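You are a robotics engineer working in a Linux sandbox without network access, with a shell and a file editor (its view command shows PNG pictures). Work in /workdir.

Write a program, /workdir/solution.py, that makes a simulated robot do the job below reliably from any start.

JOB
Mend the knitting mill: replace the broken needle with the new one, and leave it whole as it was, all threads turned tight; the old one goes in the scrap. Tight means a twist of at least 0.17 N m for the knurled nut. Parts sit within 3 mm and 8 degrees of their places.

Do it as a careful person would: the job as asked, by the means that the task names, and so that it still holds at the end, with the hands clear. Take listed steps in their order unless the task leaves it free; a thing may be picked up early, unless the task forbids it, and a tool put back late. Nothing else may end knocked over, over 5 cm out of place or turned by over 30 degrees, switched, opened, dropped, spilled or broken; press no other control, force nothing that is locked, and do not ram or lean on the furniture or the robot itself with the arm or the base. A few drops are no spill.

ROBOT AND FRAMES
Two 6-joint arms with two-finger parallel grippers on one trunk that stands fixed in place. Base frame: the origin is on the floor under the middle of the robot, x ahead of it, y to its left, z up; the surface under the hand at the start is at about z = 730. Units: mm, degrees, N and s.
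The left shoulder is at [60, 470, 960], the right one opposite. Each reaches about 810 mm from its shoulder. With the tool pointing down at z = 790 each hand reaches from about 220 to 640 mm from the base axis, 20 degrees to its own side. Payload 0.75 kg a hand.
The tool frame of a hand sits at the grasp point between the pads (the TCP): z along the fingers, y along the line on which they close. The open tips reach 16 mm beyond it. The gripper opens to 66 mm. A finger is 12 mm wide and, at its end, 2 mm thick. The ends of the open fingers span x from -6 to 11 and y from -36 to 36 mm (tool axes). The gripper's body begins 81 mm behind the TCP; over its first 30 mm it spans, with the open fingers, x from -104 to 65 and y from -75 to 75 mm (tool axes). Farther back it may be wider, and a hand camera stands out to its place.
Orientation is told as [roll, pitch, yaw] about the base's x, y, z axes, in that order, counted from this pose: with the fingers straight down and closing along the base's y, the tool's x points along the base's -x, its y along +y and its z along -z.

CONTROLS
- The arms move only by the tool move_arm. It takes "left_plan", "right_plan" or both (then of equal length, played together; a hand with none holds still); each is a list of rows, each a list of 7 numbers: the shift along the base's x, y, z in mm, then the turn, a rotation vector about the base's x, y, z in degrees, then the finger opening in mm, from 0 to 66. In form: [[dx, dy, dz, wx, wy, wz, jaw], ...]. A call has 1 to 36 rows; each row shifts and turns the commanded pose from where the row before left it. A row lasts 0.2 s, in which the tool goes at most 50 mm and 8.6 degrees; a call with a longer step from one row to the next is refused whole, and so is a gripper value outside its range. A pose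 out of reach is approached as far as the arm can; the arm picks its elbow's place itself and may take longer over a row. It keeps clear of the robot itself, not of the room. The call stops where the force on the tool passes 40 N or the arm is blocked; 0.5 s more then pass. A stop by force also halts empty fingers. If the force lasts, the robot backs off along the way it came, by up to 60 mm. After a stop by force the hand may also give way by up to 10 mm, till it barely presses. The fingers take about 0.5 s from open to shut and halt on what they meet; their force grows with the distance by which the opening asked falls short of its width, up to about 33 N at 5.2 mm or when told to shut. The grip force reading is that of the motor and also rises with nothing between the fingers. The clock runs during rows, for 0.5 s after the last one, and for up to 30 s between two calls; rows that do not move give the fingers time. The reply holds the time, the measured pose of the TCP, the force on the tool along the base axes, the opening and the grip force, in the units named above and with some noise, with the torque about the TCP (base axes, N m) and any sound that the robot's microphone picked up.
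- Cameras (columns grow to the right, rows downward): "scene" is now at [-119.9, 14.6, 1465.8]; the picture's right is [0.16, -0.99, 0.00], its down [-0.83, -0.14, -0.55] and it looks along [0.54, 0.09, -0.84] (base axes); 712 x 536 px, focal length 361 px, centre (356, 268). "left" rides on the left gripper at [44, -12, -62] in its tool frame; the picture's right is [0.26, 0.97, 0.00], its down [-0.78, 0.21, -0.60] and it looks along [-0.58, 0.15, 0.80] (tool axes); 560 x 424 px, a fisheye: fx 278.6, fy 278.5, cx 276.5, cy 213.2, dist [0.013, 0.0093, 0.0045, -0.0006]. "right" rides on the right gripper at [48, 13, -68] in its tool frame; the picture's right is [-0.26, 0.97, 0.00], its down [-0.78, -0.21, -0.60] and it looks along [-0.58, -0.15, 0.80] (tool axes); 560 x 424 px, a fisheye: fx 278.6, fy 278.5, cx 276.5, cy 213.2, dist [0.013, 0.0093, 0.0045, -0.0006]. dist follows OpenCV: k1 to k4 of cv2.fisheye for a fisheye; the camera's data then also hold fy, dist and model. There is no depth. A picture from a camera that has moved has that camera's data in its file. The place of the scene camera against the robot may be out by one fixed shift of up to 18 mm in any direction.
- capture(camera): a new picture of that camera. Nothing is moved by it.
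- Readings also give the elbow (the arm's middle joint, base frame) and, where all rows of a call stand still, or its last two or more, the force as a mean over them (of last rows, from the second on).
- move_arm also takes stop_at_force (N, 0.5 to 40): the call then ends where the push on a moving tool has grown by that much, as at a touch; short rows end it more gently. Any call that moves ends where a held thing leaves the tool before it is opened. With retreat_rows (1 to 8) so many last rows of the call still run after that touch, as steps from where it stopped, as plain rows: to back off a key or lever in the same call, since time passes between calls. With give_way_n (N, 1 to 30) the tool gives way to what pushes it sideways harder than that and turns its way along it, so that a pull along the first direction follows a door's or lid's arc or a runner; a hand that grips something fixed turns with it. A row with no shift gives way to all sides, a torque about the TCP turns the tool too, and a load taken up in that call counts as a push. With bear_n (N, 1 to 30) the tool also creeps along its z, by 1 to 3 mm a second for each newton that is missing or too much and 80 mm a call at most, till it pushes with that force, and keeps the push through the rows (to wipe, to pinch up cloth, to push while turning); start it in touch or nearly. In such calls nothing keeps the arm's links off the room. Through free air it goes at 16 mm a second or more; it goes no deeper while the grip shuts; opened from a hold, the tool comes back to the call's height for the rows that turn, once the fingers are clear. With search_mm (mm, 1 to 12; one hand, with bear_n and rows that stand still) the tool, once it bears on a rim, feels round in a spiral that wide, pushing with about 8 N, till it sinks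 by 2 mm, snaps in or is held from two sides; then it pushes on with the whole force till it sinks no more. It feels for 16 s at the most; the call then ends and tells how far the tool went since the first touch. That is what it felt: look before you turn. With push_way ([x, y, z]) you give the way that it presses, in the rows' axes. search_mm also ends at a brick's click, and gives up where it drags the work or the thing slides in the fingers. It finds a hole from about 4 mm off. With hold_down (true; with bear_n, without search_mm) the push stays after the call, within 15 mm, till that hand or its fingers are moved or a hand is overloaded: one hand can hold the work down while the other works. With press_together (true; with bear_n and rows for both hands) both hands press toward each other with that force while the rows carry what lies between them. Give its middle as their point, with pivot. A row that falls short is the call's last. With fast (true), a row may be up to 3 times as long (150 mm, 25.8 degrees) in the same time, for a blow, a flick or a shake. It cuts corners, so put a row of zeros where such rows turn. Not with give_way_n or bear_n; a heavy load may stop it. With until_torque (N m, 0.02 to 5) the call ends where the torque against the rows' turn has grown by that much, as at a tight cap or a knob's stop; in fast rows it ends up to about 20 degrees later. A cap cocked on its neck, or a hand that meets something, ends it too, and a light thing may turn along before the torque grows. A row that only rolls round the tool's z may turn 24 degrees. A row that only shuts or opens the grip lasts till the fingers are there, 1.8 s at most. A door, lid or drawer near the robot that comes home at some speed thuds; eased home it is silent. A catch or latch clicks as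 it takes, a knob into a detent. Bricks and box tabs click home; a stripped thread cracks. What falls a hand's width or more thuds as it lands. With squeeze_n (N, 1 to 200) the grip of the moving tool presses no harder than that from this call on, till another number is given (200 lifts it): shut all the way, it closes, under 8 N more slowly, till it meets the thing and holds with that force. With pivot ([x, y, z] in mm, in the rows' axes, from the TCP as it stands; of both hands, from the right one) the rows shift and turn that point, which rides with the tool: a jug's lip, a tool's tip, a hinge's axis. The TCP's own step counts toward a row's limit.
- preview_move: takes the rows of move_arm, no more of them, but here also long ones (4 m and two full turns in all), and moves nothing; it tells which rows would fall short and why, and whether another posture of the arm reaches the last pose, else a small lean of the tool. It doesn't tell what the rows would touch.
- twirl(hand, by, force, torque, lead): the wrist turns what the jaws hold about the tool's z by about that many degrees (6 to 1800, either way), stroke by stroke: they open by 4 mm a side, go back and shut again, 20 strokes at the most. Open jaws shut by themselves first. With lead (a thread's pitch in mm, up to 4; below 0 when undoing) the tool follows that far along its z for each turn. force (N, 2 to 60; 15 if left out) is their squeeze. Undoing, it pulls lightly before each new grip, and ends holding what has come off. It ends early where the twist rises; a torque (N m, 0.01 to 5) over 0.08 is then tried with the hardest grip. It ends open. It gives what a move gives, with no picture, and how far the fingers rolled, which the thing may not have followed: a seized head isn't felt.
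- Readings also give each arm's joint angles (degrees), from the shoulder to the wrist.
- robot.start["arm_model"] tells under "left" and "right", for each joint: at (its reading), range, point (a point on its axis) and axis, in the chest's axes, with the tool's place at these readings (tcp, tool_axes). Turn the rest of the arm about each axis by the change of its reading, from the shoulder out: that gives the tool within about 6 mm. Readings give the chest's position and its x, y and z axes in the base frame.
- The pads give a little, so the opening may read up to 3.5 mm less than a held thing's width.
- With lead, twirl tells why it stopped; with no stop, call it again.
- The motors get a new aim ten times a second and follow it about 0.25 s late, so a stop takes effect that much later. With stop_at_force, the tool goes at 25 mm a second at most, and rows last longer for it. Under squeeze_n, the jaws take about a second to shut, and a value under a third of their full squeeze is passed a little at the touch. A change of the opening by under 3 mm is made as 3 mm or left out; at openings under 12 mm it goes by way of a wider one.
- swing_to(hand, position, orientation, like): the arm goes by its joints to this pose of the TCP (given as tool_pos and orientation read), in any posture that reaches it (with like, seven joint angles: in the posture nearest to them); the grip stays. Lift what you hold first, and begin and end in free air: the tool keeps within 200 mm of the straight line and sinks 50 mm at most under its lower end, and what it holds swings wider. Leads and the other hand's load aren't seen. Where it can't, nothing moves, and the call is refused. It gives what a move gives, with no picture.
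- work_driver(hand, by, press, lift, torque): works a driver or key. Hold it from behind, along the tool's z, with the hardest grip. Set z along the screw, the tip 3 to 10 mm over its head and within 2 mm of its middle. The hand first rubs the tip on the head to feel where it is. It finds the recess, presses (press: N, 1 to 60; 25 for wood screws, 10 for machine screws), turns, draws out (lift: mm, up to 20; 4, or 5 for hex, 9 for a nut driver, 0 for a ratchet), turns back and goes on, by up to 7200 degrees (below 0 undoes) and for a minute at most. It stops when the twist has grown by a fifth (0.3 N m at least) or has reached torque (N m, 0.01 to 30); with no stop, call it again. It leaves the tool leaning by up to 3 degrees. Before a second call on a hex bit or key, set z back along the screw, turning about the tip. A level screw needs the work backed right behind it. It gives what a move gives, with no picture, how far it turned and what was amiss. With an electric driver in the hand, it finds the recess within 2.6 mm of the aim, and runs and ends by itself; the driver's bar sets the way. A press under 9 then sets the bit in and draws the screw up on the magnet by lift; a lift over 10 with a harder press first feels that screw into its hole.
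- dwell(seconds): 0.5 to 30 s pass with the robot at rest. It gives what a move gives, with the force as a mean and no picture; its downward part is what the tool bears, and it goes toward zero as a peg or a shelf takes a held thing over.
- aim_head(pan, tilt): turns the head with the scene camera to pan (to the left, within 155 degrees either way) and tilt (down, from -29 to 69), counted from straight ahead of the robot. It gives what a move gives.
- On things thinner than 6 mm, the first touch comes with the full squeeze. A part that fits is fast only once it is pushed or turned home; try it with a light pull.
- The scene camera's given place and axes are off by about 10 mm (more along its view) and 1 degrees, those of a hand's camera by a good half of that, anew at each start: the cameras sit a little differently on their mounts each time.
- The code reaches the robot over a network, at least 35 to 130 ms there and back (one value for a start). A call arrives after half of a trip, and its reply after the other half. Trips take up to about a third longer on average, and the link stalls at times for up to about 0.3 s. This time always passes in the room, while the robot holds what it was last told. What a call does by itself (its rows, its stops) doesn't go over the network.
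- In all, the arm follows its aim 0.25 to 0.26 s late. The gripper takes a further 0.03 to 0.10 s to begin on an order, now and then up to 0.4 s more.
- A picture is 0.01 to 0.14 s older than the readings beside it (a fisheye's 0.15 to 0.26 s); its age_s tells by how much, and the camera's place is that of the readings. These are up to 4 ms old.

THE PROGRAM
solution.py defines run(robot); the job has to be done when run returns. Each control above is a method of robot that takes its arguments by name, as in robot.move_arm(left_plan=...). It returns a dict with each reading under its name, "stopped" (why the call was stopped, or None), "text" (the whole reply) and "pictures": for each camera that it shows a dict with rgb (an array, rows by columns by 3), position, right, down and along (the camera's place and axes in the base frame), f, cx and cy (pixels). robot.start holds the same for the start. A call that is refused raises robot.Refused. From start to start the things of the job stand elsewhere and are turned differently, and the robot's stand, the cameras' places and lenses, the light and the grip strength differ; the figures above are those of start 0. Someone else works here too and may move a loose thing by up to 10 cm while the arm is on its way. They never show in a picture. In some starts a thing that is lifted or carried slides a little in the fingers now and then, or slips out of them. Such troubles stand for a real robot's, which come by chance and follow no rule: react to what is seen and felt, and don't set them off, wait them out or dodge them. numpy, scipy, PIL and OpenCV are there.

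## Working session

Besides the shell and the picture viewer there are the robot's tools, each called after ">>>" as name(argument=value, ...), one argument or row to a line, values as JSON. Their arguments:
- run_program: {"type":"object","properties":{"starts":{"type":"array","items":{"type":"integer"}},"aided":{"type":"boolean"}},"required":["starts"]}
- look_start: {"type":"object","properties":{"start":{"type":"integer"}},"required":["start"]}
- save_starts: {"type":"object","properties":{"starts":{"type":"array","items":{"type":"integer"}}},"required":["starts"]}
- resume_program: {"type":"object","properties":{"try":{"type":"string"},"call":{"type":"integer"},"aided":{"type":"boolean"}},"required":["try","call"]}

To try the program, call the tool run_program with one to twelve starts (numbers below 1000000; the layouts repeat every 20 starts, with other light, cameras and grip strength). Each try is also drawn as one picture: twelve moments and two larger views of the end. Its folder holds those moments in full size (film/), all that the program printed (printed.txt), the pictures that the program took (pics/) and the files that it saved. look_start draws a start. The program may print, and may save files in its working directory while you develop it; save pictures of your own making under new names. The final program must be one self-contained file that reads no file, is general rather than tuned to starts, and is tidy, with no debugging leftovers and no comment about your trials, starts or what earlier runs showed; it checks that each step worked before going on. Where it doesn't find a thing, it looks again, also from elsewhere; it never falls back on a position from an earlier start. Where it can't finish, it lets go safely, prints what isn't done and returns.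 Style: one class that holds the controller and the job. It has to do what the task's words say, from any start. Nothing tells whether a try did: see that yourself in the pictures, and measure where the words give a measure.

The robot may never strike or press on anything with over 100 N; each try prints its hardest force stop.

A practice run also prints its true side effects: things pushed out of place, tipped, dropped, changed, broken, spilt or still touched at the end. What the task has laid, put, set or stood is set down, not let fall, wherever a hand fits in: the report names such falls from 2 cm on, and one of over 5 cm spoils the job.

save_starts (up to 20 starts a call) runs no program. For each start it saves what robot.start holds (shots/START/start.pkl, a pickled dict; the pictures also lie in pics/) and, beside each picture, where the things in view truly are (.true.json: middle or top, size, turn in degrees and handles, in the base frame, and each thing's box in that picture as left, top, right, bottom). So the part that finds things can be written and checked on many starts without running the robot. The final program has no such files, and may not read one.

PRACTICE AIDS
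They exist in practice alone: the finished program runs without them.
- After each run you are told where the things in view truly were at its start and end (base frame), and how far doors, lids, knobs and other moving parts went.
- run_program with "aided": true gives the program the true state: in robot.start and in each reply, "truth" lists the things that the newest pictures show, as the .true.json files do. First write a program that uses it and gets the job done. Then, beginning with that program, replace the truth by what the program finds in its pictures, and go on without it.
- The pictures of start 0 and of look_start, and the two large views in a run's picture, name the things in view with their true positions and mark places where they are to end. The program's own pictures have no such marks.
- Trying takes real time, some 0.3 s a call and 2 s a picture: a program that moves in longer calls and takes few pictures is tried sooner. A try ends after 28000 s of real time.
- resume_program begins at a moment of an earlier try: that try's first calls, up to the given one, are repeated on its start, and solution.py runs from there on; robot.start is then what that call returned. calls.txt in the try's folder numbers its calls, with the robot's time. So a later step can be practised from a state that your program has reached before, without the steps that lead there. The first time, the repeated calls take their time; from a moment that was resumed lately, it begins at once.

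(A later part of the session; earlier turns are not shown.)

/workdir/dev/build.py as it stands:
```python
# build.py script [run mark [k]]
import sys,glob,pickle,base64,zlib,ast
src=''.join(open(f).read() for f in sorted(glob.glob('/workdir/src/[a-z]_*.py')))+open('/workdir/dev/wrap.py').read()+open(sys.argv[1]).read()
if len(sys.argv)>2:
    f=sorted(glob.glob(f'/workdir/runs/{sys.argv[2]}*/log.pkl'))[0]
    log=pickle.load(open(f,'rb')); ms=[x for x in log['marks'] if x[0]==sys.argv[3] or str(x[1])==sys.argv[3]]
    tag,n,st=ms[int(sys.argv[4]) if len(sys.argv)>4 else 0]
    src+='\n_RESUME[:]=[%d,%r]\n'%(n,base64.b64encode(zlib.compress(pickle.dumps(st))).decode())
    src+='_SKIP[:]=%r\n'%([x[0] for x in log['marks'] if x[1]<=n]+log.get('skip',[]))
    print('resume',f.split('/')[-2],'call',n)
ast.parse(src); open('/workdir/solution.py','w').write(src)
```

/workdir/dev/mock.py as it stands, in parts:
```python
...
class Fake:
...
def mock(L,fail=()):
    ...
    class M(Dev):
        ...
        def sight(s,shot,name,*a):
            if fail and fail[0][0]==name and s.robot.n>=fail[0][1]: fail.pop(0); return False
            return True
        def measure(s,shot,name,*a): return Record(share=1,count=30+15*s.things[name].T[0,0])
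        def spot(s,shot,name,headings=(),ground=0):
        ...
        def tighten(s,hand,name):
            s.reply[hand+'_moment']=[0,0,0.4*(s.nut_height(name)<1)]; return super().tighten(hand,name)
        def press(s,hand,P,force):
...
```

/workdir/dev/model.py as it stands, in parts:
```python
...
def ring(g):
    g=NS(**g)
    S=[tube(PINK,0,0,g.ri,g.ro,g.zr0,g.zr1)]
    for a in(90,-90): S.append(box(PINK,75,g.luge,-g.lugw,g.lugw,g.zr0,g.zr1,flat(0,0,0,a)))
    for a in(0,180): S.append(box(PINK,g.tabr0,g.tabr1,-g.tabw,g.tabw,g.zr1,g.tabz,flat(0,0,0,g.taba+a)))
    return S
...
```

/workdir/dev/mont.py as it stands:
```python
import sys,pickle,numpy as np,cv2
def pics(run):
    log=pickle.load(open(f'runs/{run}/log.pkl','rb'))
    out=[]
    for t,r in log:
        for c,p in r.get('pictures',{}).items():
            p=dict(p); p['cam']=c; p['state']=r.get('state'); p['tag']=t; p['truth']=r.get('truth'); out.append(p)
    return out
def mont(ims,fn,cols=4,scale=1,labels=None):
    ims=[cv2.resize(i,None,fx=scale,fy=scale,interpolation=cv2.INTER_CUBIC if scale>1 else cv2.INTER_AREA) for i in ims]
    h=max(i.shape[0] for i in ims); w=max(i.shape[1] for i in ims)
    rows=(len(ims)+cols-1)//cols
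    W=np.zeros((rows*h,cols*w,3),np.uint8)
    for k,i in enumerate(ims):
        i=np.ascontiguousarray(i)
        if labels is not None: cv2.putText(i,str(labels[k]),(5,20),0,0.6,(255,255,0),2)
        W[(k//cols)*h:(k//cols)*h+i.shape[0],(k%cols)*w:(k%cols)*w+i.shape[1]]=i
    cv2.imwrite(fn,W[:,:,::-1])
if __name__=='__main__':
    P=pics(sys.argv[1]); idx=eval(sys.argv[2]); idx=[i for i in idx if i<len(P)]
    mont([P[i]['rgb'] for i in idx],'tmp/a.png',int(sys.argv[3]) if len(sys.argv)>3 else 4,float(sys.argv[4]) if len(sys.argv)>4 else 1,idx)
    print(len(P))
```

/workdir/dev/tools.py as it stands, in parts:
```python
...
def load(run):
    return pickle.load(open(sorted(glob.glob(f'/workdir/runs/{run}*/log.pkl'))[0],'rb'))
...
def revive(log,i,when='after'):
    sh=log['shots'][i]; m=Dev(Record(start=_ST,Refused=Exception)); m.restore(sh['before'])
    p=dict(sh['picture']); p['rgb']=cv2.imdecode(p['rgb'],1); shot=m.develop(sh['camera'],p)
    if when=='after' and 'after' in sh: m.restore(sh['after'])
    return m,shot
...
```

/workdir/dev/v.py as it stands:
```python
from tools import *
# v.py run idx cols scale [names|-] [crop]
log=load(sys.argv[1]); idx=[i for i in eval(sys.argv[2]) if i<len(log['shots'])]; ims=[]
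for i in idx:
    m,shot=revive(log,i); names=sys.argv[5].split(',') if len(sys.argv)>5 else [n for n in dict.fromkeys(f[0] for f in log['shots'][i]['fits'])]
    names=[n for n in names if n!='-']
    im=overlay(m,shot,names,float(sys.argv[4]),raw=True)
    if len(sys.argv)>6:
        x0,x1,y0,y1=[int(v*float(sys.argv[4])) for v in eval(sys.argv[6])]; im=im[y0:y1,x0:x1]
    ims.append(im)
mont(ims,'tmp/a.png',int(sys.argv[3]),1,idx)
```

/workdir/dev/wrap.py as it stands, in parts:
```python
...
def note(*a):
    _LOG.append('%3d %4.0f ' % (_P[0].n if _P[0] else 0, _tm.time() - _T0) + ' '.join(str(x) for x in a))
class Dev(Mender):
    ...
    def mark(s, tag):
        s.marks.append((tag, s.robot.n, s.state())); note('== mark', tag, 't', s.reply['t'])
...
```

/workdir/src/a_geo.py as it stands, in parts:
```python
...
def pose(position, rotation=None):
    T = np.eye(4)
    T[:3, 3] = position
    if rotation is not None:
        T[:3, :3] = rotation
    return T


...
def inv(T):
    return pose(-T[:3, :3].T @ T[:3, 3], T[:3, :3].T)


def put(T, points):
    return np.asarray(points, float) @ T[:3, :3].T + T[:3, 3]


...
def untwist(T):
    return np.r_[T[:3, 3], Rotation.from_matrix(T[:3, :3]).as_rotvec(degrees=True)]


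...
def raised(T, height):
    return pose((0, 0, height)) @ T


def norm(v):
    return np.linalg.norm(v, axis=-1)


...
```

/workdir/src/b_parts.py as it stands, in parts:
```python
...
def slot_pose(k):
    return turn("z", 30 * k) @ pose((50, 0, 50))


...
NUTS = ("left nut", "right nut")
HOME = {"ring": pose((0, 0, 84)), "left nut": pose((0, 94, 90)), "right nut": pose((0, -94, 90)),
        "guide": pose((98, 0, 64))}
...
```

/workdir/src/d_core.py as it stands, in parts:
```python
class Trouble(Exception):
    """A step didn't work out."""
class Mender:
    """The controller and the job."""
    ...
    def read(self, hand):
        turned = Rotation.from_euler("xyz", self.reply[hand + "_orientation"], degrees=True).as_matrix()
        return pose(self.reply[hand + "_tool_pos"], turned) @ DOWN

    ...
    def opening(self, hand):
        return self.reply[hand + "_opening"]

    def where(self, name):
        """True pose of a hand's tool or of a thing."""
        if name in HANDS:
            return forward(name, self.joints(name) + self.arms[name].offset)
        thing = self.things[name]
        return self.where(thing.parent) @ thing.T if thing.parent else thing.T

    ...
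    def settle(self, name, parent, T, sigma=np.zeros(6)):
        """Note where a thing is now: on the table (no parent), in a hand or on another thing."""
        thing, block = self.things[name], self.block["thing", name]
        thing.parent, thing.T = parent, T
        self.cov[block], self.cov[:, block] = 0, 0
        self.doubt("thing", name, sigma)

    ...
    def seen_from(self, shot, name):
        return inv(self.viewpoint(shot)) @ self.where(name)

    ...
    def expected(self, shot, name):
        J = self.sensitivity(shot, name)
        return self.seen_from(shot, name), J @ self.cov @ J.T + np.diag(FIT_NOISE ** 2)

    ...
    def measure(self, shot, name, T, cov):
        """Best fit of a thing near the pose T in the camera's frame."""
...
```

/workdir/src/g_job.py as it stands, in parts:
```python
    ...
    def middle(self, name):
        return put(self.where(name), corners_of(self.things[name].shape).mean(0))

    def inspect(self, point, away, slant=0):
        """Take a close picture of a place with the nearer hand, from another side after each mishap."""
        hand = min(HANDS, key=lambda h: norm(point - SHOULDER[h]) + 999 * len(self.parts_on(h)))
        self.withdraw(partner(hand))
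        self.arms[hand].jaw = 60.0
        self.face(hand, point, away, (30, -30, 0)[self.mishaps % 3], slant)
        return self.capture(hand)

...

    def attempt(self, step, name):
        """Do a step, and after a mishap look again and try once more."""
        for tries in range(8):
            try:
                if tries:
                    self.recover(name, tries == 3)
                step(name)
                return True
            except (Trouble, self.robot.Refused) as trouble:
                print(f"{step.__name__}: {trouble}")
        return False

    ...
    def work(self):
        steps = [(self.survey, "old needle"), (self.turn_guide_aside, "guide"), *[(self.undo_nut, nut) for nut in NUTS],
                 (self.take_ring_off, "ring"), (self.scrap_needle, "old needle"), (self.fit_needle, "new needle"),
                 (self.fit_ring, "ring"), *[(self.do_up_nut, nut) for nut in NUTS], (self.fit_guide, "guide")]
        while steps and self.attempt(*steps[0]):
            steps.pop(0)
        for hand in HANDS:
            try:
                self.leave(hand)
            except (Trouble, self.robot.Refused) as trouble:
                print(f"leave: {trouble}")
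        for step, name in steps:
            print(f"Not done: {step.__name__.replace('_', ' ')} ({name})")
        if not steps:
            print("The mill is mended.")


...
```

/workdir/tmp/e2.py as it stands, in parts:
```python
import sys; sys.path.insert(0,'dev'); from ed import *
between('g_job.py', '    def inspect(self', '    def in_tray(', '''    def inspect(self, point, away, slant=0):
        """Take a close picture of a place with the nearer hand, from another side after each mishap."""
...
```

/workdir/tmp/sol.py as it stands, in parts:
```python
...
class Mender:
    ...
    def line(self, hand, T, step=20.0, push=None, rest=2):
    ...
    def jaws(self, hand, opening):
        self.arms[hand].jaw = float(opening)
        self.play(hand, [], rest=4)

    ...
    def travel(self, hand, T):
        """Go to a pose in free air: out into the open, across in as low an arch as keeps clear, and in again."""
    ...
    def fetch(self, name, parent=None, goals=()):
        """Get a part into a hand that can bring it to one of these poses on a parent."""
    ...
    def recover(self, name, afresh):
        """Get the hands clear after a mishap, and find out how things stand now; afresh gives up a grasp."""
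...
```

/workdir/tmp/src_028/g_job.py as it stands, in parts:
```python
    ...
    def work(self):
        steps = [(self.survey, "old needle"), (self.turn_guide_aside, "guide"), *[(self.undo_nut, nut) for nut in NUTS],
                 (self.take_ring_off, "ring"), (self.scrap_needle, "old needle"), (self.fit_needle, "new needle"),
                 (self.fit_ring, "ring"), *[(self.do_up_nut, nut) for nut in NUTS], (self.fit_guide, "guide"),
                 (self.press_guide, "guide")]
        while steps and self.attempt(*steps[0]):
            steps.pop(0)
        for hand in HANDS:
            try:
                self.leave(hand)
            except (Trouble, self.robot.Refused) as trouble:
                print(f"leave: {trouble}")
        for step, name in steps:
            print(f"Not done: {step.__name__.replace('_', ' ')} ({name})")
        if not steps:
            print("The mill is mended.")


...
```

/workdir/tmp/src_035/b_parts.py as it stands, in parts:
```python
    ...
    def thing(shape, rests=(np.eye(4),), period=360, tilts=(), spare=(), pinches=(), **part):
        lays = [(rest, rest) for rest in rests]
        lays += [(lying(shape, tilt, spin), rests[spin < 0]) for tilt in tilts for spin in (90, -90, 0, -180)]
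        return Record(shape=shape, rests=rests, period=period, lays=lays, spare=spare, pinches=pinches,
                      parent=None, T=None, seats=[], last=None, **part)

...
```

```bash
cd /workdir && sed -i 's/s.nut_height(/s.height(/' dev/mock.py && grep -n "nut_height" -r dev/*.py src | head; python - <<'E'
import sys; sys.path.insert(0,'dev'); from ed import *
sub('g_job.py','''    def attempt(self, step, name):''','''    def count_needles(self, name):
        """See that a needle stands in each slot round the middle of the ring."""
        fit = self.sight(self.inspect(self.middle(name), 70), "mill")
        if not fit:
            raise Trouble("the mill isn't where it was")
        for k in range(12):
            points = put(inv(slot_pose(k)), fit.points)
            confirmed = fit.good[(norm(points[:, :2]) < 5.5) & (points[:, 2] > 28)]
            if confirmed.sum() < 0.3 * len(confirmed):
                raise Trouble("a needle is missing from the mill")

    def attempt(self, step, name):''',
'''*[(self.do_up_nut, nut) for nut in NUTS], (self.fit_guide, "guide")]''','''*[(self.do_up_nut, nut) for nut in NUTS], (self.fit_guide, "guide"),
                 (self.count_needles, "ring")]''')
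E
cat dev/wrap.py; timeout 550 python dev/mock.py 2 19
```

```text
import pickle as _pk, time as _tm, traceback as _tb, copy as _cp
np.set_printoptions(precision=2, suppress=True, linewidth=200)
class Proxy:
    def __init__(s, robot):
        s.r, s.start, s.Refused, s.n, s.calls = robot, robot.start, robot.Refused, 0, []
        s.truth = robot.start.get('truth')
    def __getattr__(s, name):
        def call(**kw):
            r = getattr(s.r, name)(**kw); s.n += 1
            if r.get('truth'): s.truth = r['truth']
            s.calls.append((s.n, name, kw, {k: v for k, v in r.items() if k != 'pictures'}))
            if r.get('stopped') or any(w in r.get('text', '') for w in ('sound', 'click', 'thud', 'heard', 'out of reach')):
                note('  !', name, [l for l in r['text'].split('\n') if not l.startswith(('left_', 'right_', 'chest', 'head', 'left joints', 'right joints'))])
            return r
        return call
_RESUME = []; _SKIP = []; _LOG = []; _T0 = _tm.time(); _P = [None]
def note(*a):
    _LOG.append('%3d %4.0f ' % (_P[0].n if _P[0] else 0, _tm.time() - _T0) + ' '.join(str(x) for x in a))
class Dev(Mender):
    def __init__(s, robot):
        _P[0] = Proxy(robot); s.shots = []; s.marks = []; s.moves = []
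        if _RESUME:
            import base64, zlib
            s.robot = _P[0]; s.robot.n = _RESUME[0]; s.things = make_things(); s.latest = None
            s.restore(_pk.loads(zlib.decompress(base64.b64decode(_RESUME[1]))))
        else: super().__init__(_P[0])
    def state(s):
        d = {k: v for k, v in s.__dict__.items() if k not in ('robot', 'shots', 'marks', 'moves', 'latest') and not callable(v)}
        d['reply'] = {k: v for k, v in s.reply.items() if k not in ('pictures', 'arm_model')}
        d['things'] = {n: Record(parent=t.parent, T=t.T, seats=t.seats, last=t.last) for n, t in s.things.items()}
        return _cp.deepcopy(d)
    def restore(s, d):
        d = _cp.deepcopy(d)
        for n, t in d.pop('things').items(): s.things[n].__dict__.update(t.__dict__)
        s.__dict__.update(d)
        s.__dict__.setdefault('sound', ''); s.__dict__.setdefault('mishaps', 0)
        if 'sheet' not in d: s.sheet = np.full(len(GRID[1]) - 1, 600.0); s.table = np.pad(s.table, ((0, 20), (0, 0))) if s.table is not None else None
        if s.slot is not None: s.things['mill'].shape = mill_shape(round(heading(s.slot) / 30) % 12)
    def mark(s, tag):
        s.marks.append((tag, s.robot.n, s.state())); note('== mark', tag, 't', s.reply['t'])
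    def develop(s, camera, picture):
        p = dict(picture); p['rgb'] = cv2.imencode('.jpg', picture['rgb'], [cv2.IMWRITE_JPEG_QUALITY, 96, cv2.IMWRITE_JPEG_SAMPLING_FACTOR, cv2.IMWRITE_JPEG_SAMPLING_FACTOR_444])[1]
        s.shots.append(dict(camera=camera, picture=p, before=s.state(), n=s.robot.n, truth=s.robot.truth, fits=[]))
        shot = super().develop(camera, picture); shot.index = len(s.shots) - 1
        return shot
    def measure(s, shot, name, *a, **k):
        f = super().measure(shot, name, *a, **k); s.lastfit = (round(f.share, 2), round(float(f.score), 2))
        s.shots[shot.index]['fits'].append((name, f.T, f.share)); return f
    def sight(s, shot, name, *a, **k):
        T0 = s.seen_from(shot, name); r = super().sight(shot, name, *a, **k)
        note("pic", shot.index, shot.camera, name, bool(r), *s.lastfit, untwist(inv(T0) @ s.seen_from(shot, name)).round(1)); s.shots[shot.index]['after'] = s.state(); return r
    def spot(s, shot, name, *a, **k):
        r = super().spot(shot, name, *a, **k)
        note('pic', shot.index, shot.camera, 'spot', name, r, untwist(s.where(name)).round(0) if r else ''); s.shots[shot.index]['after'] = s.state(); return r
    def follow(s, hand, path, *a, **k):
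        q0 = s.joints(hand); sag = s.arms[hand].lags.copy(); r = super().follow(hand, path, *a, **k)
        s.moves.append(dict(n=s.robot.n, hand=hand, q0=q0, want=path[-1] - s.arms[hand].offset, q=s.joints(hand), cmd=inverse(hand, s.arms[hand].command), sag=sag, way=s.arms[hand].way.copy(), rows=len(path), a=a, k=k))
        return r
    def line(s, hand, T, *a, **k):
        import sys; fr = sys._getframe(1); r = super().line(hand, T, *a, **k); who = fr.f_code.co_name
        if who == 'sink': note('  sink', k['push'], untwist(inv(fr.f_locals['P']) @ s.where(fr.f_locals['name'])).round(1), s.reply[hand + '_contact_force'])
        if who in ('press', 'touch') and k.get('push') is not None: note('  press', hand, k['push'], put(inv(s.where('mill')) @ s.where(hand), (3.5, 0, 16)).round(1), s.reply[hand + '_contact_force'])
        if who == 'draw': note('  draw', k['push'], gap(fr.f_locals['P'], s.where(fr.f_locals['name'])).round(1), s.reply[hand + '_contact_force'], s.opening(hand))
        return r
    def sink(s, hand, name, P, *a, **k):
        note('sink', name, a, untwist(inv(P) @ s.where(name)).round(1)); return super().sink(hand, name, P, *a, **k)
    def grip(s, hand, name, G):
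        note('grip', hand, name, untwist(G @ DOWN).round(0), inverse(hand, s.where(name) @ G).round(0)); return super().grip(hand, name, G)
    def reach(s, hand, T, tol, point=np.eye(4), **k):
        import sys; who = sys._getframe(1).f_code.co_name; n = s.robot.n; a = gap(T @ point, s.where(hand) @ point).round(1); r = super().reach(hand, T, tol, point, **k)
        if who == 'rise' or not r: note('  reach', who, r, s.robot.n - n, a[:3], gap(T @ point, s.where(hand) @ point).round(1))
        return r
    def hand_over(s, name, way):
        note('hand_over', name, way.hand, untwist(way.meeting).round(0)); s.mark('hand_over'); return super().hand_over(name, way)
    def show(s, hand, tag='', T=None):
        r = s.reply
        note(tag, hand, untwist(inv(s.where('mill')) @ s.where(hand) @ DOWN).round(1) if T is None else gap(T, s.where(hand)).round(1), 'F', r[hand + '_contact_force'], 'o', r[hand + '_opening'], r[hand + '_finger_force'], 'e', inverse(hand, s.arms[hand].command) - s.joints(hand))
    def true(s, *names):
        for t in s.robot.truth or []:
            if any(n in t['name'] for n in names): note('    true', t['name'], t.get('centre') or t.get('top'), t.get('yaw'), t.get('tilt'), t.get('foot_top_z'))
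    def attempt(s, step, name):
        if _SKIP and (step.__name__ + ' ' + name) in _SKIP: return True
        def wrapped(n):
            try: step(n)
            except Exception as e:
                note('TROUBLE', repr(e), [f.name for f in _tb.extract_tb(e.__traceback__)][1:]); s.mark('trouble'); raise
        wrapped.__name__ = step.__name__
        r = super().attempt(wrapped, name); s.true(*(['mill', 'nut'] if 'nut' in name else ['guide'] if name == 'guide' else ['@'])); s.mark(step.__name__ + ' ' + name); s.save(); return r
    def recover(s, name, *a):
        try: super().recover(name, *a)
        except Exception as e:
            note('RECOVER TROUBLE', repr(e), [f.name for f in _tb.extract_tb(e.__traceback__)][1:]); raise
        s.mark('recovered')
    def roll(s, hand, angle, **k):
        r = super().roll(hand, angle, **k)
        if s.arms[hand].jaw == 0:
            item = '%.0f:%.2f' % (s.joints(hand)[5], s.reply[hand + '_moment'][2])
            if ' roll ' in _LOG[-1]: _LOG[-1] += ' ' + item
            else: note('  roll', 'at', (inv(s.where('mill')) @ s.where(hand))[:3, 3].round(1), s.opening(hand), item)
        return r
    def save(s):
        _pk.dump(dict(shots=s.shots, marks=s.marks, moves=s.moves, calls=s.robot.calls, end=s.state(), skip=list(_SKIP)), open('log.pkl', 'wb'))
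        open('notes.txt', 'w').write('\n'.join(_LOG) + '\n')
def run(robot):
    m = Dev(robot)
    try: script(m)
    except Exception: note(_tb.format_exc()); print(_tb.format_exc()[-500:])
    finally: m.save()
ring goal 0 58Traceback (most recent call last):
  File "/workdir/dev/mock.py", line 58, in <module>
    mock(a[0],a[1:]); print('\n'.join(l[:200] for l in tools._LOG if 'TROUBLE' in l))
    ~~~~^^^^^^^^^^^^
  File "/workdir/dev/mock.py", line 54, in mock
    m=M(Fake()); tools._LOG.clear(); t0=time.time(); m.work(); print('layout',L,'calls',m.robot.n,'cpu',round(time.time()-t0)); return m
                                                     ~~~~~~^^
  File "/workdir/tmp/sol.py", line 1758, in work
    while steps and self.attempt(*steps[0]):
                    ~~~~~~~~~~~~^^^^^^^^^^^
  File "<string>", line 90, in attempt
  File "/workdir/tmp/sol.py", line 1740, in attempt
    step(name)
    ~~~~^^^^^^
  File "<string>", line 86, in wrapped
  File "/workdir/tmp/sol.py", line 1729, in count_needles
    points = put(inv(slot_pose(k)), fit.points)
                                    ^^^^^^^^^^
AttributeError: 'bool' object has no attribute 'points'
```

```bash
cd /workdir && python - <<'E'
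p='dev/mock.py'; t=open(p).read()
t=t.replace("fail.pop(0); return False\n            return True\n        def measure","fail.pop(0); return False\n            return Record(points=np.zeros((1,3)),good=np.ones(1,bool))\n        def measure"); open(p,'w').write(t)
E
timeout 550 python dev/mock.py 2; awk '/mark fit_needle/,/mark fit_ring/' runs/040_start405/notes.txt | cut -c1-170
```

```text
ring goal 0 58
The mill is mended.
layout 2 calls 389 cpu 12

238  681 == mark fit_needle new needle t 461.1
238  682 grip right ring [-57. -48.  28.   0.  -0. 130.] [ 49.  23. 125.   0.  32.  -9.]
240  687 pic 46 right ring True 0.78 0.88 [-0.8  0.5 -0.   0.1  0.1 -0.1]
244  691   draw -0.0 [-1.1 -0.3  5.5 -0.2  0.  -0.1] [7.4, 8.4, -10.4] 5.0
245  693   draw -0.0 [-1.3 -1.  10.4 -0.2  0.2  0. ] [5.9, 7.9, -10.8] 5.0
248  700 pic 47 right mill True 0.84 0.76 [-0.6 -0.6 -0.6 -0.1  0.  -0.1]
248  700 pic 47 right ring True 0.79 0.92 [ 0.2 -0.1 -0.1  0.1  0.2 -0.1]
251  704 pic 48 right mill True 0.84 0.77 [ 0.2  0.2  0.   0.  -0.  -0. ]
251  704 pic 48 right ring True 0.85 0.95 [-0. -0. -0. -0.  0.  0.]
253  707 sink ring (7, 2, 15) [-0.1 -0.6 18.5 -0.1 -0.2 -0.1]
254  709   sink 0.0 [ 0.5  2.3 15.6  0.4 -0.1  0. ] [1.0, 1.8, 8.6]
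255  711   sink 0.0 [ 0.8  2.7 14.   0.5 -0.2 -0.2] [0.4, 3.5, 11.7]
256  713   sink 0.0 [ 0.7  2.7 13.6  0.6 -0.2 -0.2] [0.3, 3.6, 11.8]
257  716   sink 2.0 [ 0.2  2.9 11.7  0.6 -0.2 -0.2] [1.3, 4.7, 14.4]
258  718   sink 2.0 [-0.1  2.7  8.9 -0.   0.2 -0.3] [-8.2, -15.2, 7.8]
259  721   sink 2.0 [-0.5  3.5  7.1  0.4  0.   0.1] [0.1, 4.9, 11.4]
259  721 sink ring (1, 4, 15) [-0.5  3.5  7.1  0.4  0.   0.1]
260  724   sink 0.0 [-0.4  3.3  6.8  0.4  0.  -0.1] [-3.4, -2.8, 12.9]
261  727   sink 2.0 [-0.3  3.6  5.5  0.5 -0.2  0. ] [-0.7, 3.6, 16.0]
262  730   sink 4.0 [-0.5  3.7  4.8  0.5 -0.2  0. ] [-7.7, -15.1, 13.1]
266  742 pic 49 right mill True 0.51 0.43 [ 0.2  0.3  0.4  0.1 -0.1  0. ]
266  742 pic 49 right ring True 0.9 1.03 [ 0.2  2.9 15.3 -0.  -0.1 -0.2]
266  742 TROUBLE Trouble("the ring doesn't sit in its place") ['fit_ring', 'seat']
266  742 == mark trouble t 504.3
270  750 pic 50 scene mill True 0.9 0.84 [-0.7  0.1 -0.3  0.  -0.2  0.1]
270  750 pic 50 scene tray True 0.73 0.87 [-0.  -0.1 -0.1  0.  -0.  -0. ]
270  750 pic 50 scene stand True 0.72 1.05 [-0.1 -0.1 -0.   0.   0.  -0. ]
272  754 pic 51 right mill True 0.94 0.87 [-0.4 -0.   0.2  0.  -0.   0. ]
272  754 pic 51 right ring True 0.92 1.0 [-0.1 -0.1 -0.1  0.3 -0.1  0.1]
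272  754 == mark recovered t 519.1
272  755 grip right ring [-57. -48.  28.   0.  -0. 130.] [ 65.  24.  97.  -0.  59. -57.]
274  759 pic 52 right mill True 0.86 0.87 [ 0.3 -0.2 -0.4 -0.1  0.  -0. ]
279  763   reach grip False 3 [1.1 0.4 0.5] [ 0.3  0.5 -0.5 -0.1 -0.1  0.2]
281  768   draw -0.0 [-0.3 -0.   4.7  0.1  0.1  0. ] [-2.0, -3.1, -9.7] 5.0
282  770   draw -0.0 [-0.4 -0.8 14.3  0.   0.   0. ] [-1.4, -1.9, -9.9] 5.0
283  772   draw -0.0 [-0.5 -0.6 18.9  0.   0.   0. ] [-1.3, -2.8, -8.8] 5.0
284  773 pic 53 right mill True 0.76 0.73 [ 0.   0.   0.2  0.  -0.  -0.1]
284  774 pic 53 right ring True 0.77 0.88 [-0.8  0.9  0.2 -0.   0.5 -0.2]
286  780   reach rise True 2 [0.3 1.5 0.5] [-0.2 -0.2  0.  -0.1 -0.1  0. ]
287  781 pic 54 right mill True 0.77 0.7 [ 0.  -0.1 -0.  -0.  -0.   0. ]
287  781 pic 54 right ring True 0.78 0.97 [-0.1  0.1  0.  -0.1  0.  -0. ]
288  783   reach rise True 1 [ -0.2   0.  -10.9] [-0.1  0.2 -1.7  0.2 -0.2  0. ]
291  789 pic 55 right mill True 0.75 0.73 [-0.2 -0.2 -0.2 -0.   0.  -0. ]
291  789 pic 55 right ring True 0.77 0.93 [-0.   0.1  0.  -0.   0.   0. ]
294  793 pic 56 right mill True 0.78 0.75 [ 0.   0.   0.1  0.  -0.   0. ]
294  793 pic 56 right ring True 0.85 0.95 [-0.  0.  0. -0. -0.  0.]
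295  794 sink ring (7, 2, 15) [-0.7  0.5 19.4  0.3 -0.1 -0.1]
296  796   sink 0.0 [-1.  -0.8 12.2 -0.3  0.1 -0. ] [1.8, 4.8, 4.8]
297  797   sink 0.0 [-0.8 -0.2  7.  -0.2  0.2 -0. ] [1.5, 3.4, 5.9]
297  797 sink ring (1, 4, 15) [-0.8 -0.2  7.  -0.2  0.2 -0. ]
298  798   sink 0.0 [-0.6  0.2  1.2 -0.1  0.1 -0. ] [1.9, 3.4, 5.5]
302  803 pic 57 right mill True 0.77 0.76 [-0.   0.1  0.1  0.   0.   0. ]
302  803 pic 57 right ring True 0.95 0.92 [-0.7 -0.   0.4 -0.2 -0.   0. ]
302  803 == mark fit_ring ring t 558.0
```

```bash
cd /workdir && cat > dev/s_r405.py <<'E'
def script(m):
    m.recover('ring', False)
    m.attempt(m.fit_ring, 'ring'); m.attempt(m.count_needles, 'ring')
E
python dev/build.py dev/s_r405.py 040_start405 trouble
```

```text
resume 040_start405 call 266
```

>>> resume_program(
  try="040_start405",
  call=266,
)

```text
start 405: the program ran to its end; ended at 560 s after 35 calls; force stops 0; side effects: none; picture: runs/041_start405/film.png
truly, at the start (base frame, mm): knitting mill middle [310.0, -34.0, 779.0], turned -97.0 degrees; needle middle [299.0, -87.0, 816.0], turned -97.0 degrees; needle middle [327.0, -84.0, 816.0], turned -67.0 degrees; needle middle [349.0, -67.0, 816.0], turned -37.0 degrees; needle middle [360.0, -41.0, 816.0], turned -7.0 degrees; needle middle [356.0, -13.0, 816.0], turned 23.0 degrees; needle middle [339.0, 9.0, 816.0], turned 53.0 degrees; needle middle [314.0, 20.0, 816.0], turned 83.0 degrees; needle middle [286.0, 16.0, 816.0], turned 113.0 degrees; needle middle [482.0, -296.0, 774.0], turned -83.0 degrees; needle middle [253.0, -27.0, 816.0], turned 173.0 degrees; needle middle [257.0, -55.0, 816.0], turned -157.0 degrees; needle middle [274.0, -77.0, 816.0], turned -127.0 degrees; needle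 ring middle [307.0, -34.0, 828.0], turned -97.0 degrees; yarn guide middle [387.0, -44.0, 825.0], turned -97.0 degrees; knurled nut middle [319.0, 59.0, 830.0], turned -97.0 degrees
truly, at the end (base frame, mm): knitting mill middle [309.0, -35.0, 779.0], turned -97.0 degrees; needle middle [299.0, -88.0, 816.0], turned -97.0 degrees; needle middle [327.0, -84.0, 816.0], turned -67.0 degrees; needle middle [349.0, -67.0, 816.0], turned -37.0 degrees; needle middle [359.0, -41.0, 816.0], turned -7.0 degrees; needle middle [355.0, -13.0, 816.0], turned 23.0 degrees; needle middle [338.0, 9.0, 816.0], turned 53.0 degrees; needle middle [312.0, 19.0, 816.0], turned 83.0 degrees; needle middle [285.0, 16.0, 816.0], turned 113.0 degrees; needle middle [263.0, -2.0, 816.0], turned 143.0 degrees; needle middle [252.0, -27.0, 816.0], turned 173.0 degrees; needle middle [255.0, -55.0, 816.0], turned -157.0 degrees; needle middle [273.0, -78.0, 816.0], turned -128.0 degrees; needle ring middle [306.0, -33.0, 828.0], turned -97.0 degrees; yarn guide middle [405.0, -30.0, 826.0], turned 172.0 degrees; knurled nut middle [391.0, 391.0, 741.0], turned 46.0 degrees
```

```bash
cd /workdir && cut -c1-150 runs/041_start405/notes.txt; rm -rf runs/041_*/pics; cat > dev/s_r405b.py <<'E'
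def script(m):
    m.attempt(m.fit_ring, 'ring'); m.attempt(m.count_needles, 'ring')
E
python dev/build.py dev/s_r405b.py 040_start405 'fit_needle new needle'
```

```text
270  750 pic 0 scene mill True 0.89 0.83 [-0.7  0.1 -0.3  0.  -0.2  0.1]
270  750 pic 0 scene tray True 0.75 0.87 [ 0. -0. -0.  0. -0. -0.]
270  750 pic 0 scene stand True 0.76 1.05 [-0.2 -0.   0.   0.   0.  -0. ]
272  754 pic 1 right mill True 0.92 0.9 [-0.1 -0.4  0.  -0.  -0.  -0. ]
272  754 pic 1 right ring True 0.93 1.01 [-0.1 -0.  -0.1  0.2 -0.1  0.2]
272  754 == mark recovered t 518.2
272  755 grip right ring [-57. -48.  28.   0.  -0. 130.] [ 65.  24.  97.  -0.  59. -57.]
274  760 pic 2 right mill True 0.85 0.86 [ 0.2  0.3 -0.3 -0.   0.  -0. ]
280  767   draw -0.0 [ 0.4  0.5  3.7 -0.3  0.1  0. ] [-0.4, -1.7, -10.9] 5.0
281  768 pic 3 right mill True 0.84 0.76 [ 0.  -0.   0.2  0.  -0.   0. ]
281  768 pic 3 right ring True 0.87 0.94 [ 0.3 -0.3  0.1 -0.1 -0.1 -0.2]
283  771   reach rise True 2 [-0.5  1.8 -0.5] [-0.1 -0.7 -1.1 -0.   0.1 -0. ]
284  772 pic 4 right mill True 0.8 0.76 [-0.  -0.1 -0.   0.  -0.   0. ]
284  772 pic 4 right ring True 0.88 0.93 [-0.   0.  -0.1 -0.   0.   0. ]
285  774   reach rise True 1 [  0.   -0.6 -12.2] [ 0.2  0.1 -0.8  0.1  0.2 -0. ]
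288  779 pic 5 right mill True 0.82 0.8 [-0.2 -0.3 -0.3 -0.   0.  -0. ]
288  780 pic 5 right ring True 0.81 0.95 [-0.   0.  -0.1 -0.1  0.   0. ]
291  784 pic 6 right mill True 0.87 0.76 [ 0.   0.1  0.1  0.  -0.   0. ]
291  784 pic 6 right ring True 0.86 0.96 [-0.  0. -0. -0.  0.  0.]
292  786 sink ring (7, 0, 15) [ 0.1  0.2 18.7  0.1 -0.2  0.2]
293  787   sink 0.0 [ 0.   0.9 11.9  0.1 -0.1  0.3] [0.8, 2.3, 4.7]
294  789   sink 0.0 [-0.1  1.2  7.5  0.   0.   0.2] [0.7, 4.4, 5.2]
294  789 sink ring (1, 4, 15) [-0.1  1.2  7.5  0.   0.   0.2]
295  791   sink 0.0 [ 0.3  1.1  1.7  0.  -0.  -0. ] [1.3, 3.8, 6.0]
299  801 pic 7 right mill True 0.81 0.77 [ 0.3  0.8  0.4  0.1 -0.1 -0. ]
299  801 pic 7 right ring True 0.94 0.96 [ 0.1  0.5  0.1 -0.2  0.  -0. ]
299  801 == mark fit_ring ring t 553.7
301  806 pic 8 right mill True 0.85 0.87 [-0.   0.3  0.3  0.1 -0.  -0. ]
301  806 == mark count_needles ring t 560.0
resume 040_start405 call 238
```

>>> resume_program(
  try="040_start405",
  call=238,
)

```text
start 405: the program ran to its end; ended at 499 s after 22 calls; force stops 0; side effects: none; picture: runs/042_start405/film.png
truly, at the start (base frame, mm): knitting mill middle [310.0, -34.0, 779.0], turned -97.0 degrees; needle middle [299.0, -87.0, 816.0], turned -97.0 degrees; needle middle [327.0, -84.0, 816.0], turned -67.0 degrees; needle middle [349.0, -67.0, 816.0], turned -37.0 degrees; needle middle [360.0, -41.0, 816.0], turned -7.0 degrees; needle middle [356.0, -13.0, 816.0], turned 23.0 degrees; needle middle [339.0, 9.0, 816.0], turned 53.0 degrees; needle middle [314.0, 20.0, 816.0], turned 83.0 degrees; needle middle [286.0, 16.0, 816.0], turned 113.0 degrees; needle middle [482.0, -296.0, 774.0], turned -83.0 degrees; needle middle [253.0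, -27.0, 816.0], turned 173.0 degrees; needle middle [257.0, -55.0, 816.0], turned -157.0 degrees; needle middle [274.0, -77.0, 816.0], turned -127.0 degrees; needle ring middle [307.0, -34.0, 828.0], turned -97.0 degrees; yarn guide middle [387.0, -44.0, 825.0], turned -97.0 degrees; knurled nut middle [319.0, 59.0, 830.0], turned -97.0 degrees
truly, at the end (base frame, mm): knitting mill middle [309.0, -35.0, 779.0], turned -97.0 degrees; needle middle [299.0, -88.0, 816.0], turned -97.0 degrees; needle middle [327.0, -84.0, 816.0], turned -67.0 degrees; needle middle [349.0, -67.0, 816.0], turned -37.0 degrees; needle middle [359.0, -41.0, 816.0], turned -7.0 degrees; needle middle [355.0, -13.0, 816.0], turned 23.0 degrees; needle middle [338.0, 9.0, 816.0], turned 53.0 degrees; needle middle [312.0, 19.0, 816.0], turned 83.0 degrees; needle middle [285.0, 16.0, 816.0], turned 113.0 degrees; needle middle [263.0, -2.0, 816.0], turned 143.0 degrees; needle middle [252.0, -27.0, 816.0], turned 173.0 degrees; needle middle [256.0, -55.0, 816.0], turned -157.0 degrees; needle middle [273.0, -77.0, 816.0], turned -127.0 degrees; needle ring middle [306.0, -33.0, 828.0], turned -97.0 degrees; yarn guide middle [405.0, -30.0, 826.0], turned 172.0 degrees; knurled nut middle [391.0, 391.0, 741.0], turned 46.0 degrees
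```

```bash
cd /workdir && cut -c1-150 runs/042_start405/notes.txt | grep -v "pic "; rm -rf runs/042_*/pics; cat > dev/s_rdrop.py <<'E'
def script(m):
    for off in _OFFS:
        way = m.fetch('ring', 'mill', [HOME['ring']]); thing = m.things['ring']; hand = way.hand
        thing.seats.append(('mill', HOME['ring']))
        m.travel(hand, m.where('mill') @ pose((off[0], off[1], max(off[2], 54))) @ HOME['ring'] @ inv(thing.T))
        m.line(hand, m.where('mill') @ pose(off) @ HOME['ring'] @ inv(thing.T))
        m.jaws(hand, m.opening(hand) + 8); m.jaws(hand, 0); m.mark('drop'); note('DROP', off)
        try: m.recover('ring', False)
        except Trouble as e: note('first recover failed', e)
        ok = m.attempt(m.fit_ring, 'ring') and m.attempt(m.count_needles, 'ring'); print(off, ok)
        if not ok: break
_OFFS = [(1, 2, 43), (7, 4, 50), (-20, 12, 54)]
E
python dev/build.py dev/s_rdrop.py 040_start405 'fit_needle new needle'
```

```text
238  653 grip right ring [-57. -48.  28.   0.  -0. 130.] [ 49.  23. 125.   0.  32.  -9.]
244  665   draw -0.0 [-1.3 -1.2  5.3 -0.2  0.  -0.7] [7.7, 8.0, -9.8] 5.0
245  666   draw -0.0 [-1.3 -0.3 10.2 -0.   0.1 -0.1] [5.8, 8.3, -8.6] 5.0
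251  682 sink ring (7, 0, 15) [-0.4 -0.2 19.9 -0.1 -0.  -0.2]
252  683   sink 0.0 [-0.4  0.3 12.5  0.   0.  -0.2] [2.0, 3.4, 5.3]
253  685   sink 0.0 [-0.3  0.5  7.1  0.1 -0.2  0.2] [1.5, 4.2, 4.6]
253  685 sink ring (1, 4, 15) [-0.3  0.5  7.1  0.1 -0.2  0.2]
254  687   sink 0.0 [ 0.2  1.   0.7  0.  -0.1  0. ] [0.0, 1.9, 4.8]
258  696 == mark fit_ring ring t 495.4
260  699 == mark count_needles ring t 498.9
resume 040_start405 call 238
```

>>> resume_program(
  try="040_start405",
  call=238,
)

```text
start 405: the program ran to its end; ended at 754 s after 161 calls; force stops 0; side effects: none; picture: runs/043_start405/film.png
truly, at the start (base frame, mm): knitting mill middle [310.0, -34.0, 779.0], turned -97.0 degrees; needle middle [299.0, -87.0, 816.0], turned -97.0 degrees; needle middle [327.0, -84.0, 816.0], turned -67.0 degrees; needle middle [349.0, -67.0, 816.0], turned -37.0 degrees; needle middle [360.0, -41.0, 816.0], turned -7.0 degrees; needle middle [356.0, -13.0, 816.0], turned 23.0 degrees; needle middle [339.0, 9.0, 816.0], turned 53.0 degrees; needle middle [314.0, 20.0, 816.0], turned 83.0 degrees; needle middle [286.0, 16.0, 816.0], turned 113.0 degrees; needle middle [482.0, -296.0, 774.0], turned -83.0 degrees; needle middle [253.0, -27.0, 816.0], turned 173.0 degrees; needle middle [257.0, -55.0, 816.0], turned -157.0 degrees; needle middle [274.0, -77.0, 816.0], turned -127.0 degrees; needle ring middle [307.0, -34.0, 828.0], turned -97.0 degrees; yarn guide middle [387.0, -44.0, 825.0], turned -97.0 degrees; knurled nut middle [319.0, 59.0, 830.0], turned -97.0 degrees
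truly, at the end (base frame, mm): knitting mill middle [309.0, -35.0, 779.0], turned -97.0 degrees; needle middle [299.0, -88.0, 816.0], turned -97.0 degrees; needle middle [327.0, -84.0, 816.0], turned -67.0 degrees; needle middle [349.0, -67.0, 816.0], turned -37.0 degrees; needle middle [360.0, -41.0, 816.0], turned -7.0 degrees; needle middle [355.0, -13.0, 816.0], turned 23.0 degrees; needle middle [311.0, 19.0, 816.0], turned 83.0 degrees; needle middle [285.0, 16.0, 816.0], turned 113.0 degrees; needle middle [263.0, -1.0, 816.0], turned 143.0 degrees; needle middle [252.0, -27.0, 816.0], turned 173.0 degrees; needle middle [255.0, -55.0, 816.0], turned -157.0 degrees; needle middle [273.0, -76.0, 816.0], turned -127.0 degrees; needle ring middle [268.0, -19.0, 838.0], turned -103.0 degrees; yarn guide middle [405.0, -30.0, 826.0], turned 172.0 degrees; knurled nut middle [391.0, 391.0, 741.0], turned 46.0 degrees; knurled nut middle [411.0, -411.0, 741.0], turned -33.0 degrees
(1, 2, 43) True
(7, 4, 50) True
File "solution.py", line 1669, in fit_ring
    way = self.fetch(name, "mill", seats[:1] if self.holds(name, "mill", seats[:1]) else seats)
                                                ~~~~~~~~~~^^^^^^^^^^^^^^^^^^^^^^^^^
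  File "solution.py", line 1058, in holds
    first = [] if held or taker else [start @ G]
                                      ~~~~~~^~~
ValueError: matmul: Input operand 0 does not have enough dimensions (has 0, gufunc core with signature (n?,k),(k,m?)->(n?,m?) requires 1)
```

```bash
cd /workdir && cut -c1-150 runs/043_start405/notes.txt | grep -v "scene\|sink\|draw" | tail -62; rm -rf runs/043_*/pics
```

```text
327  172 pic 19 right ring True 0.86 0.97 [-0.  -0.  -0.1 -0.1  0.1 -0. ]
334  189 pic 20 right mill True 0.85 0.77 [ 0.5  1.2  0.9  0.2 -0.1 -0. ]
334  189 pic 20 right ring True 0.98 0.95 [ 0.5  0.4  0.  -0.3 -0.1 -0.2]
334  189 == mark fit_ring ring t 619.1
336  193 pic 21 right mill True 0.89 0.86 [ 0.   0.   0.3  0.  -0.  -0. ]
336  193 == mark count_needles ring t 623.8
336  193 grip right ring [-57. -48.  28.   0.  -0. 130.] [ 65.  25.  98.   0.  57. -57.]
338  198 pic 22 right mill True 0.84 0.76 [-0.   0.2 -0.4 -0.  -0.   0. ]
344  210 pic 23 right mill True 0.8 0.79 [-0.1 -0.5 -0.1 -0.   0.  -0. ]
344  210 pic 23 right ring True 0.9 0.9 [-0.1  0.1 -0.2 -0.2  0.1 -0.1]
346  213   reach rise True 2 [-1.5 -0.9 -2.3] [ 0.  -0.2 -0.1 -0.1  0.1  0.2]
347  215 pic 24 right mill True 0.82 0.76 [-0.  -0.1 -0.1 -0.   0.   0. ]
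347  215 pic 24 right ring True 0.86 0.97 [ 0.  0. -0. -0.  0. -0.]
349  218   reach rise True 2 [  0.1  -0.1 -11. ] [-0.3  0.1 -0.1  0.1 -0.1  0.2]
354  227 == mark drop t 649.3
354  227 DROP (-20, 12, 54)
358  237 pic 26 right mill True 0.39 0.34 [-0.  -0.1  0.8  0.  -0.   0. ]
358  238 pic 26 right ring False 0.22 0.23 [-0. -0. -0. -0.  0.  0.]
360  241 pic 27 right mill False 0.37 0.32 [ 0. -0. -0.  0. -0.  0.]
362  245 pic 28 right spot ring False 
365  255 pic 29 left spot ring False 
367  260 pic 30 left spot ring False 
370  270 pic 31 right spot ring False 
372  274 pic 32 right spot ring False 
375  281 pic 33 left spot ring False 
377  286 pic 34 left spot ring False 
379  289 pic 35 left spot ring False 
382  296 pic 36 right spot ring False 
385  303 pic 37 left spot ring False 
388  309 pic 38 right spot ring False 
390  312 pic 39 right spot ring False 
392  314 pic 40 right spot ring False 
395  319 pic 41 left spot ring False 
397  322 pic 42 left spot ring False 
399  324 pic 43 left spot ring False 
399  324 RECOVER TROUBLE Trouble("the ring isn't to be found") ['recover', 'locate']
399  324 first recover failed the ring isn't to be found
399  324 TROUBLE ValueError('matmul: Input operand 0 does not have enough dimensions (has 0, gufunc core with signature (n?,k),(k,m?)->(n?,m?) require
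399  324 == mark trouble t 753.4
399  324 Traceback (most recent call last):
  File "solution.py", line 1880, in run
    try: script(m)
         ~~~~~~^^^
  File "solution.py", line 1892, in script
    ok = m.attempt(m.fit_ring, 'ring') and m.attempt(m.count_needles, 'ring'); print(off, ok)
         ~~~~~~~~~^^^^^^^^^^^^^^^^^^^^
  File "solution.py", line 1862, in attempt
    r = super().attempt(wrapped, name); s.true(*(['mill', 'nut'] if 'nut' in name else ['guide'] if name == 'guide' else ['@'])); s.mark(step.__name__
  File "solution.py", line 1740, in attempt
    step(name)
    ~~~~^^^^^^
  File "solution.py", line 1858, in wrapped
    try: step(n)
         ~~~~^^^
  File "solution.py", line 1669, in fit_ring
    way = self.fetch(name, "mill", seats[:1] if self.holds(name, "mill", seats[:1]) else seats)
                                                ~~~~~~~~~~^^^^^^^^^^^^^^^^^^^^^^^^^
  File "solution.py", line 1058, in holds
    first = [] if held or taker else [start @ G]
                                      ~~~~~~^~~
ValueError: matmul: Input operand 0 does not have enough dimensions (has 0, gufunc core with signature (n?,k),(k,m?)->(n?,m?) requires 1)
```

```bash
cd /workdir && cut -c1-150 runs/043_start405/notes.txt | grep -A4 "DROP" | grep -v scene; python dev/v.py 043_start405 "[26,27]" 2 1.5 -
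```

```text
250   26 DROP (1, 2, 43)
256   37 pic 2 right mill True 0.93 0.9 [-0.8 -0.2 -0.2  0.   0.1 -0.1]
--
303  130 DROP (7, 4, 50)
309  142 pic 14 right mill True 0.62 0.48 [-0.3 -0.3  0.4 -0.  -0.  -0. ]
--
354  227 DROP (-20, 12, 54)
358  237 pic 26 right mill True 0.39 0.34 [-0.  -0.1  0.8  0.  -0.   0. ]
```

View /workdir/tmp/a.png

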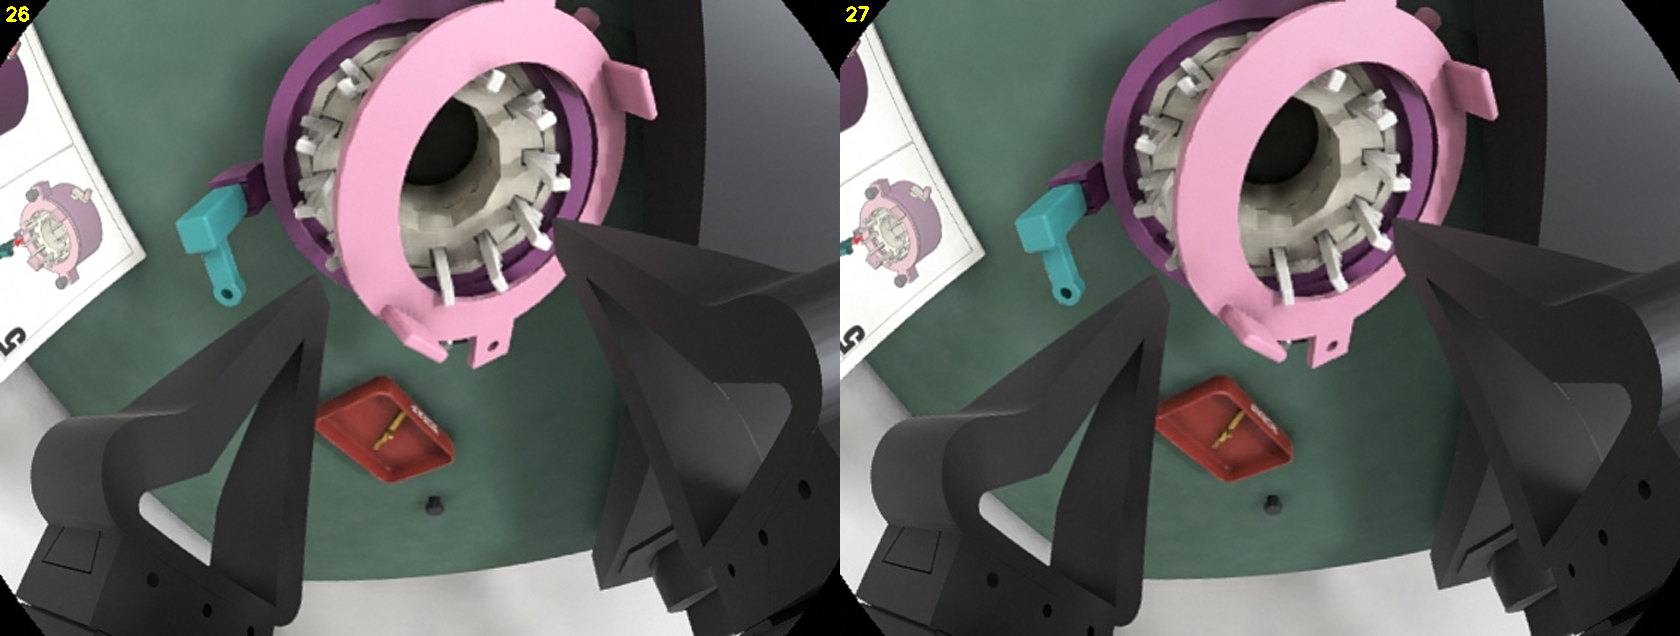

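```bash
cd /workdir && cat > dev/t72.py <<'E'
from tools import *
log=load('043_start405')
for sig in ([3,3,12,6,6,6],[15,15,12,10,10,6],[25,25,10,14,14,8]):
  for seed in range(5):
    m,shot=revive(log,26); m.rng=np.random.default_rng(seed); t0=time.time()
    m.settle('ring','mill',raised(HOME['ring'],15),sig)
    f=Mender.measure(m,shot,'ring',*m.expected(shot,'ring'))
    T=inv(m.seen_from(shot,'mill'))@f.T
    print(sig,round(f.share,2),untwist(inv(HOME['ring'])@T).round(0),round(time.time()-t0,1))
E
cd dev && python t72.py
```

```text
[3, 3, 12, 6, 6, 6] 0.14 [ 0. -5. 15. -3. 15. -7.] 0.5
[3, 3, 12, 6, 6, 6] 0.2 [ -1.  -4.  31. -10.  21.  -9.] 0.4
[3, 3, 12, 6, 6, 6] 0.2 [ -3.  -5.  43. -12.   5.  11.] 0.4
[3, 3, 12, 6, 6, 6] 0.2 [ 0. -3. 28. -2. -9.  4.] 0.4
[3, 3, 12, 6, 6, 6] 0.16 [ -5.  -5.  42. -10.   1.   8.] 0.4
[15, 15, 12, 10, 10, 6] 0.92 [-33.   9.  12.  -7. -29.  -4.] 0.4
[15, 15, 12, 10, 10, 6] 0.92 [-33.   9.  12.  -7. -29.  -4.] 0.4
[15, 15, 12, 10, 10, 6] 0.92 [-33.   9.  12.  -7. -29.  -4.] 0.4
[15, 15, 12, 10, 10, 6] 0.92 [-33.   9.  12.  -7. -29.  -4.] 0.4
[15, 15, 12, 10, 10, 6] 0.92 [-33.   9.  12.  -7. -29.  -4.] 0.4
[25, 25, 10, 14, 14, 8] 0.92 [-33.   9.  12.  -7. -29.  -4.] 0.4
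[25, 25, 10, 14, 14, 8] 0.92 [-33.   9.  12.  -7. -29.  -4.] 0.4
[25, 25, 10, 14, 14, 8] 0.92 [-33.   9.  12.  -7. -29.  -4.] 0.4
[25, 25, 10, 14, 14, 8] 0.92 [-33.   9.  12.  -7. -29.  -4.] 0.4
[25, 25, 10, 14, 14, 8] 0.91 [-33.   9.  12.  -7. -29.  -4.] 0.4
```

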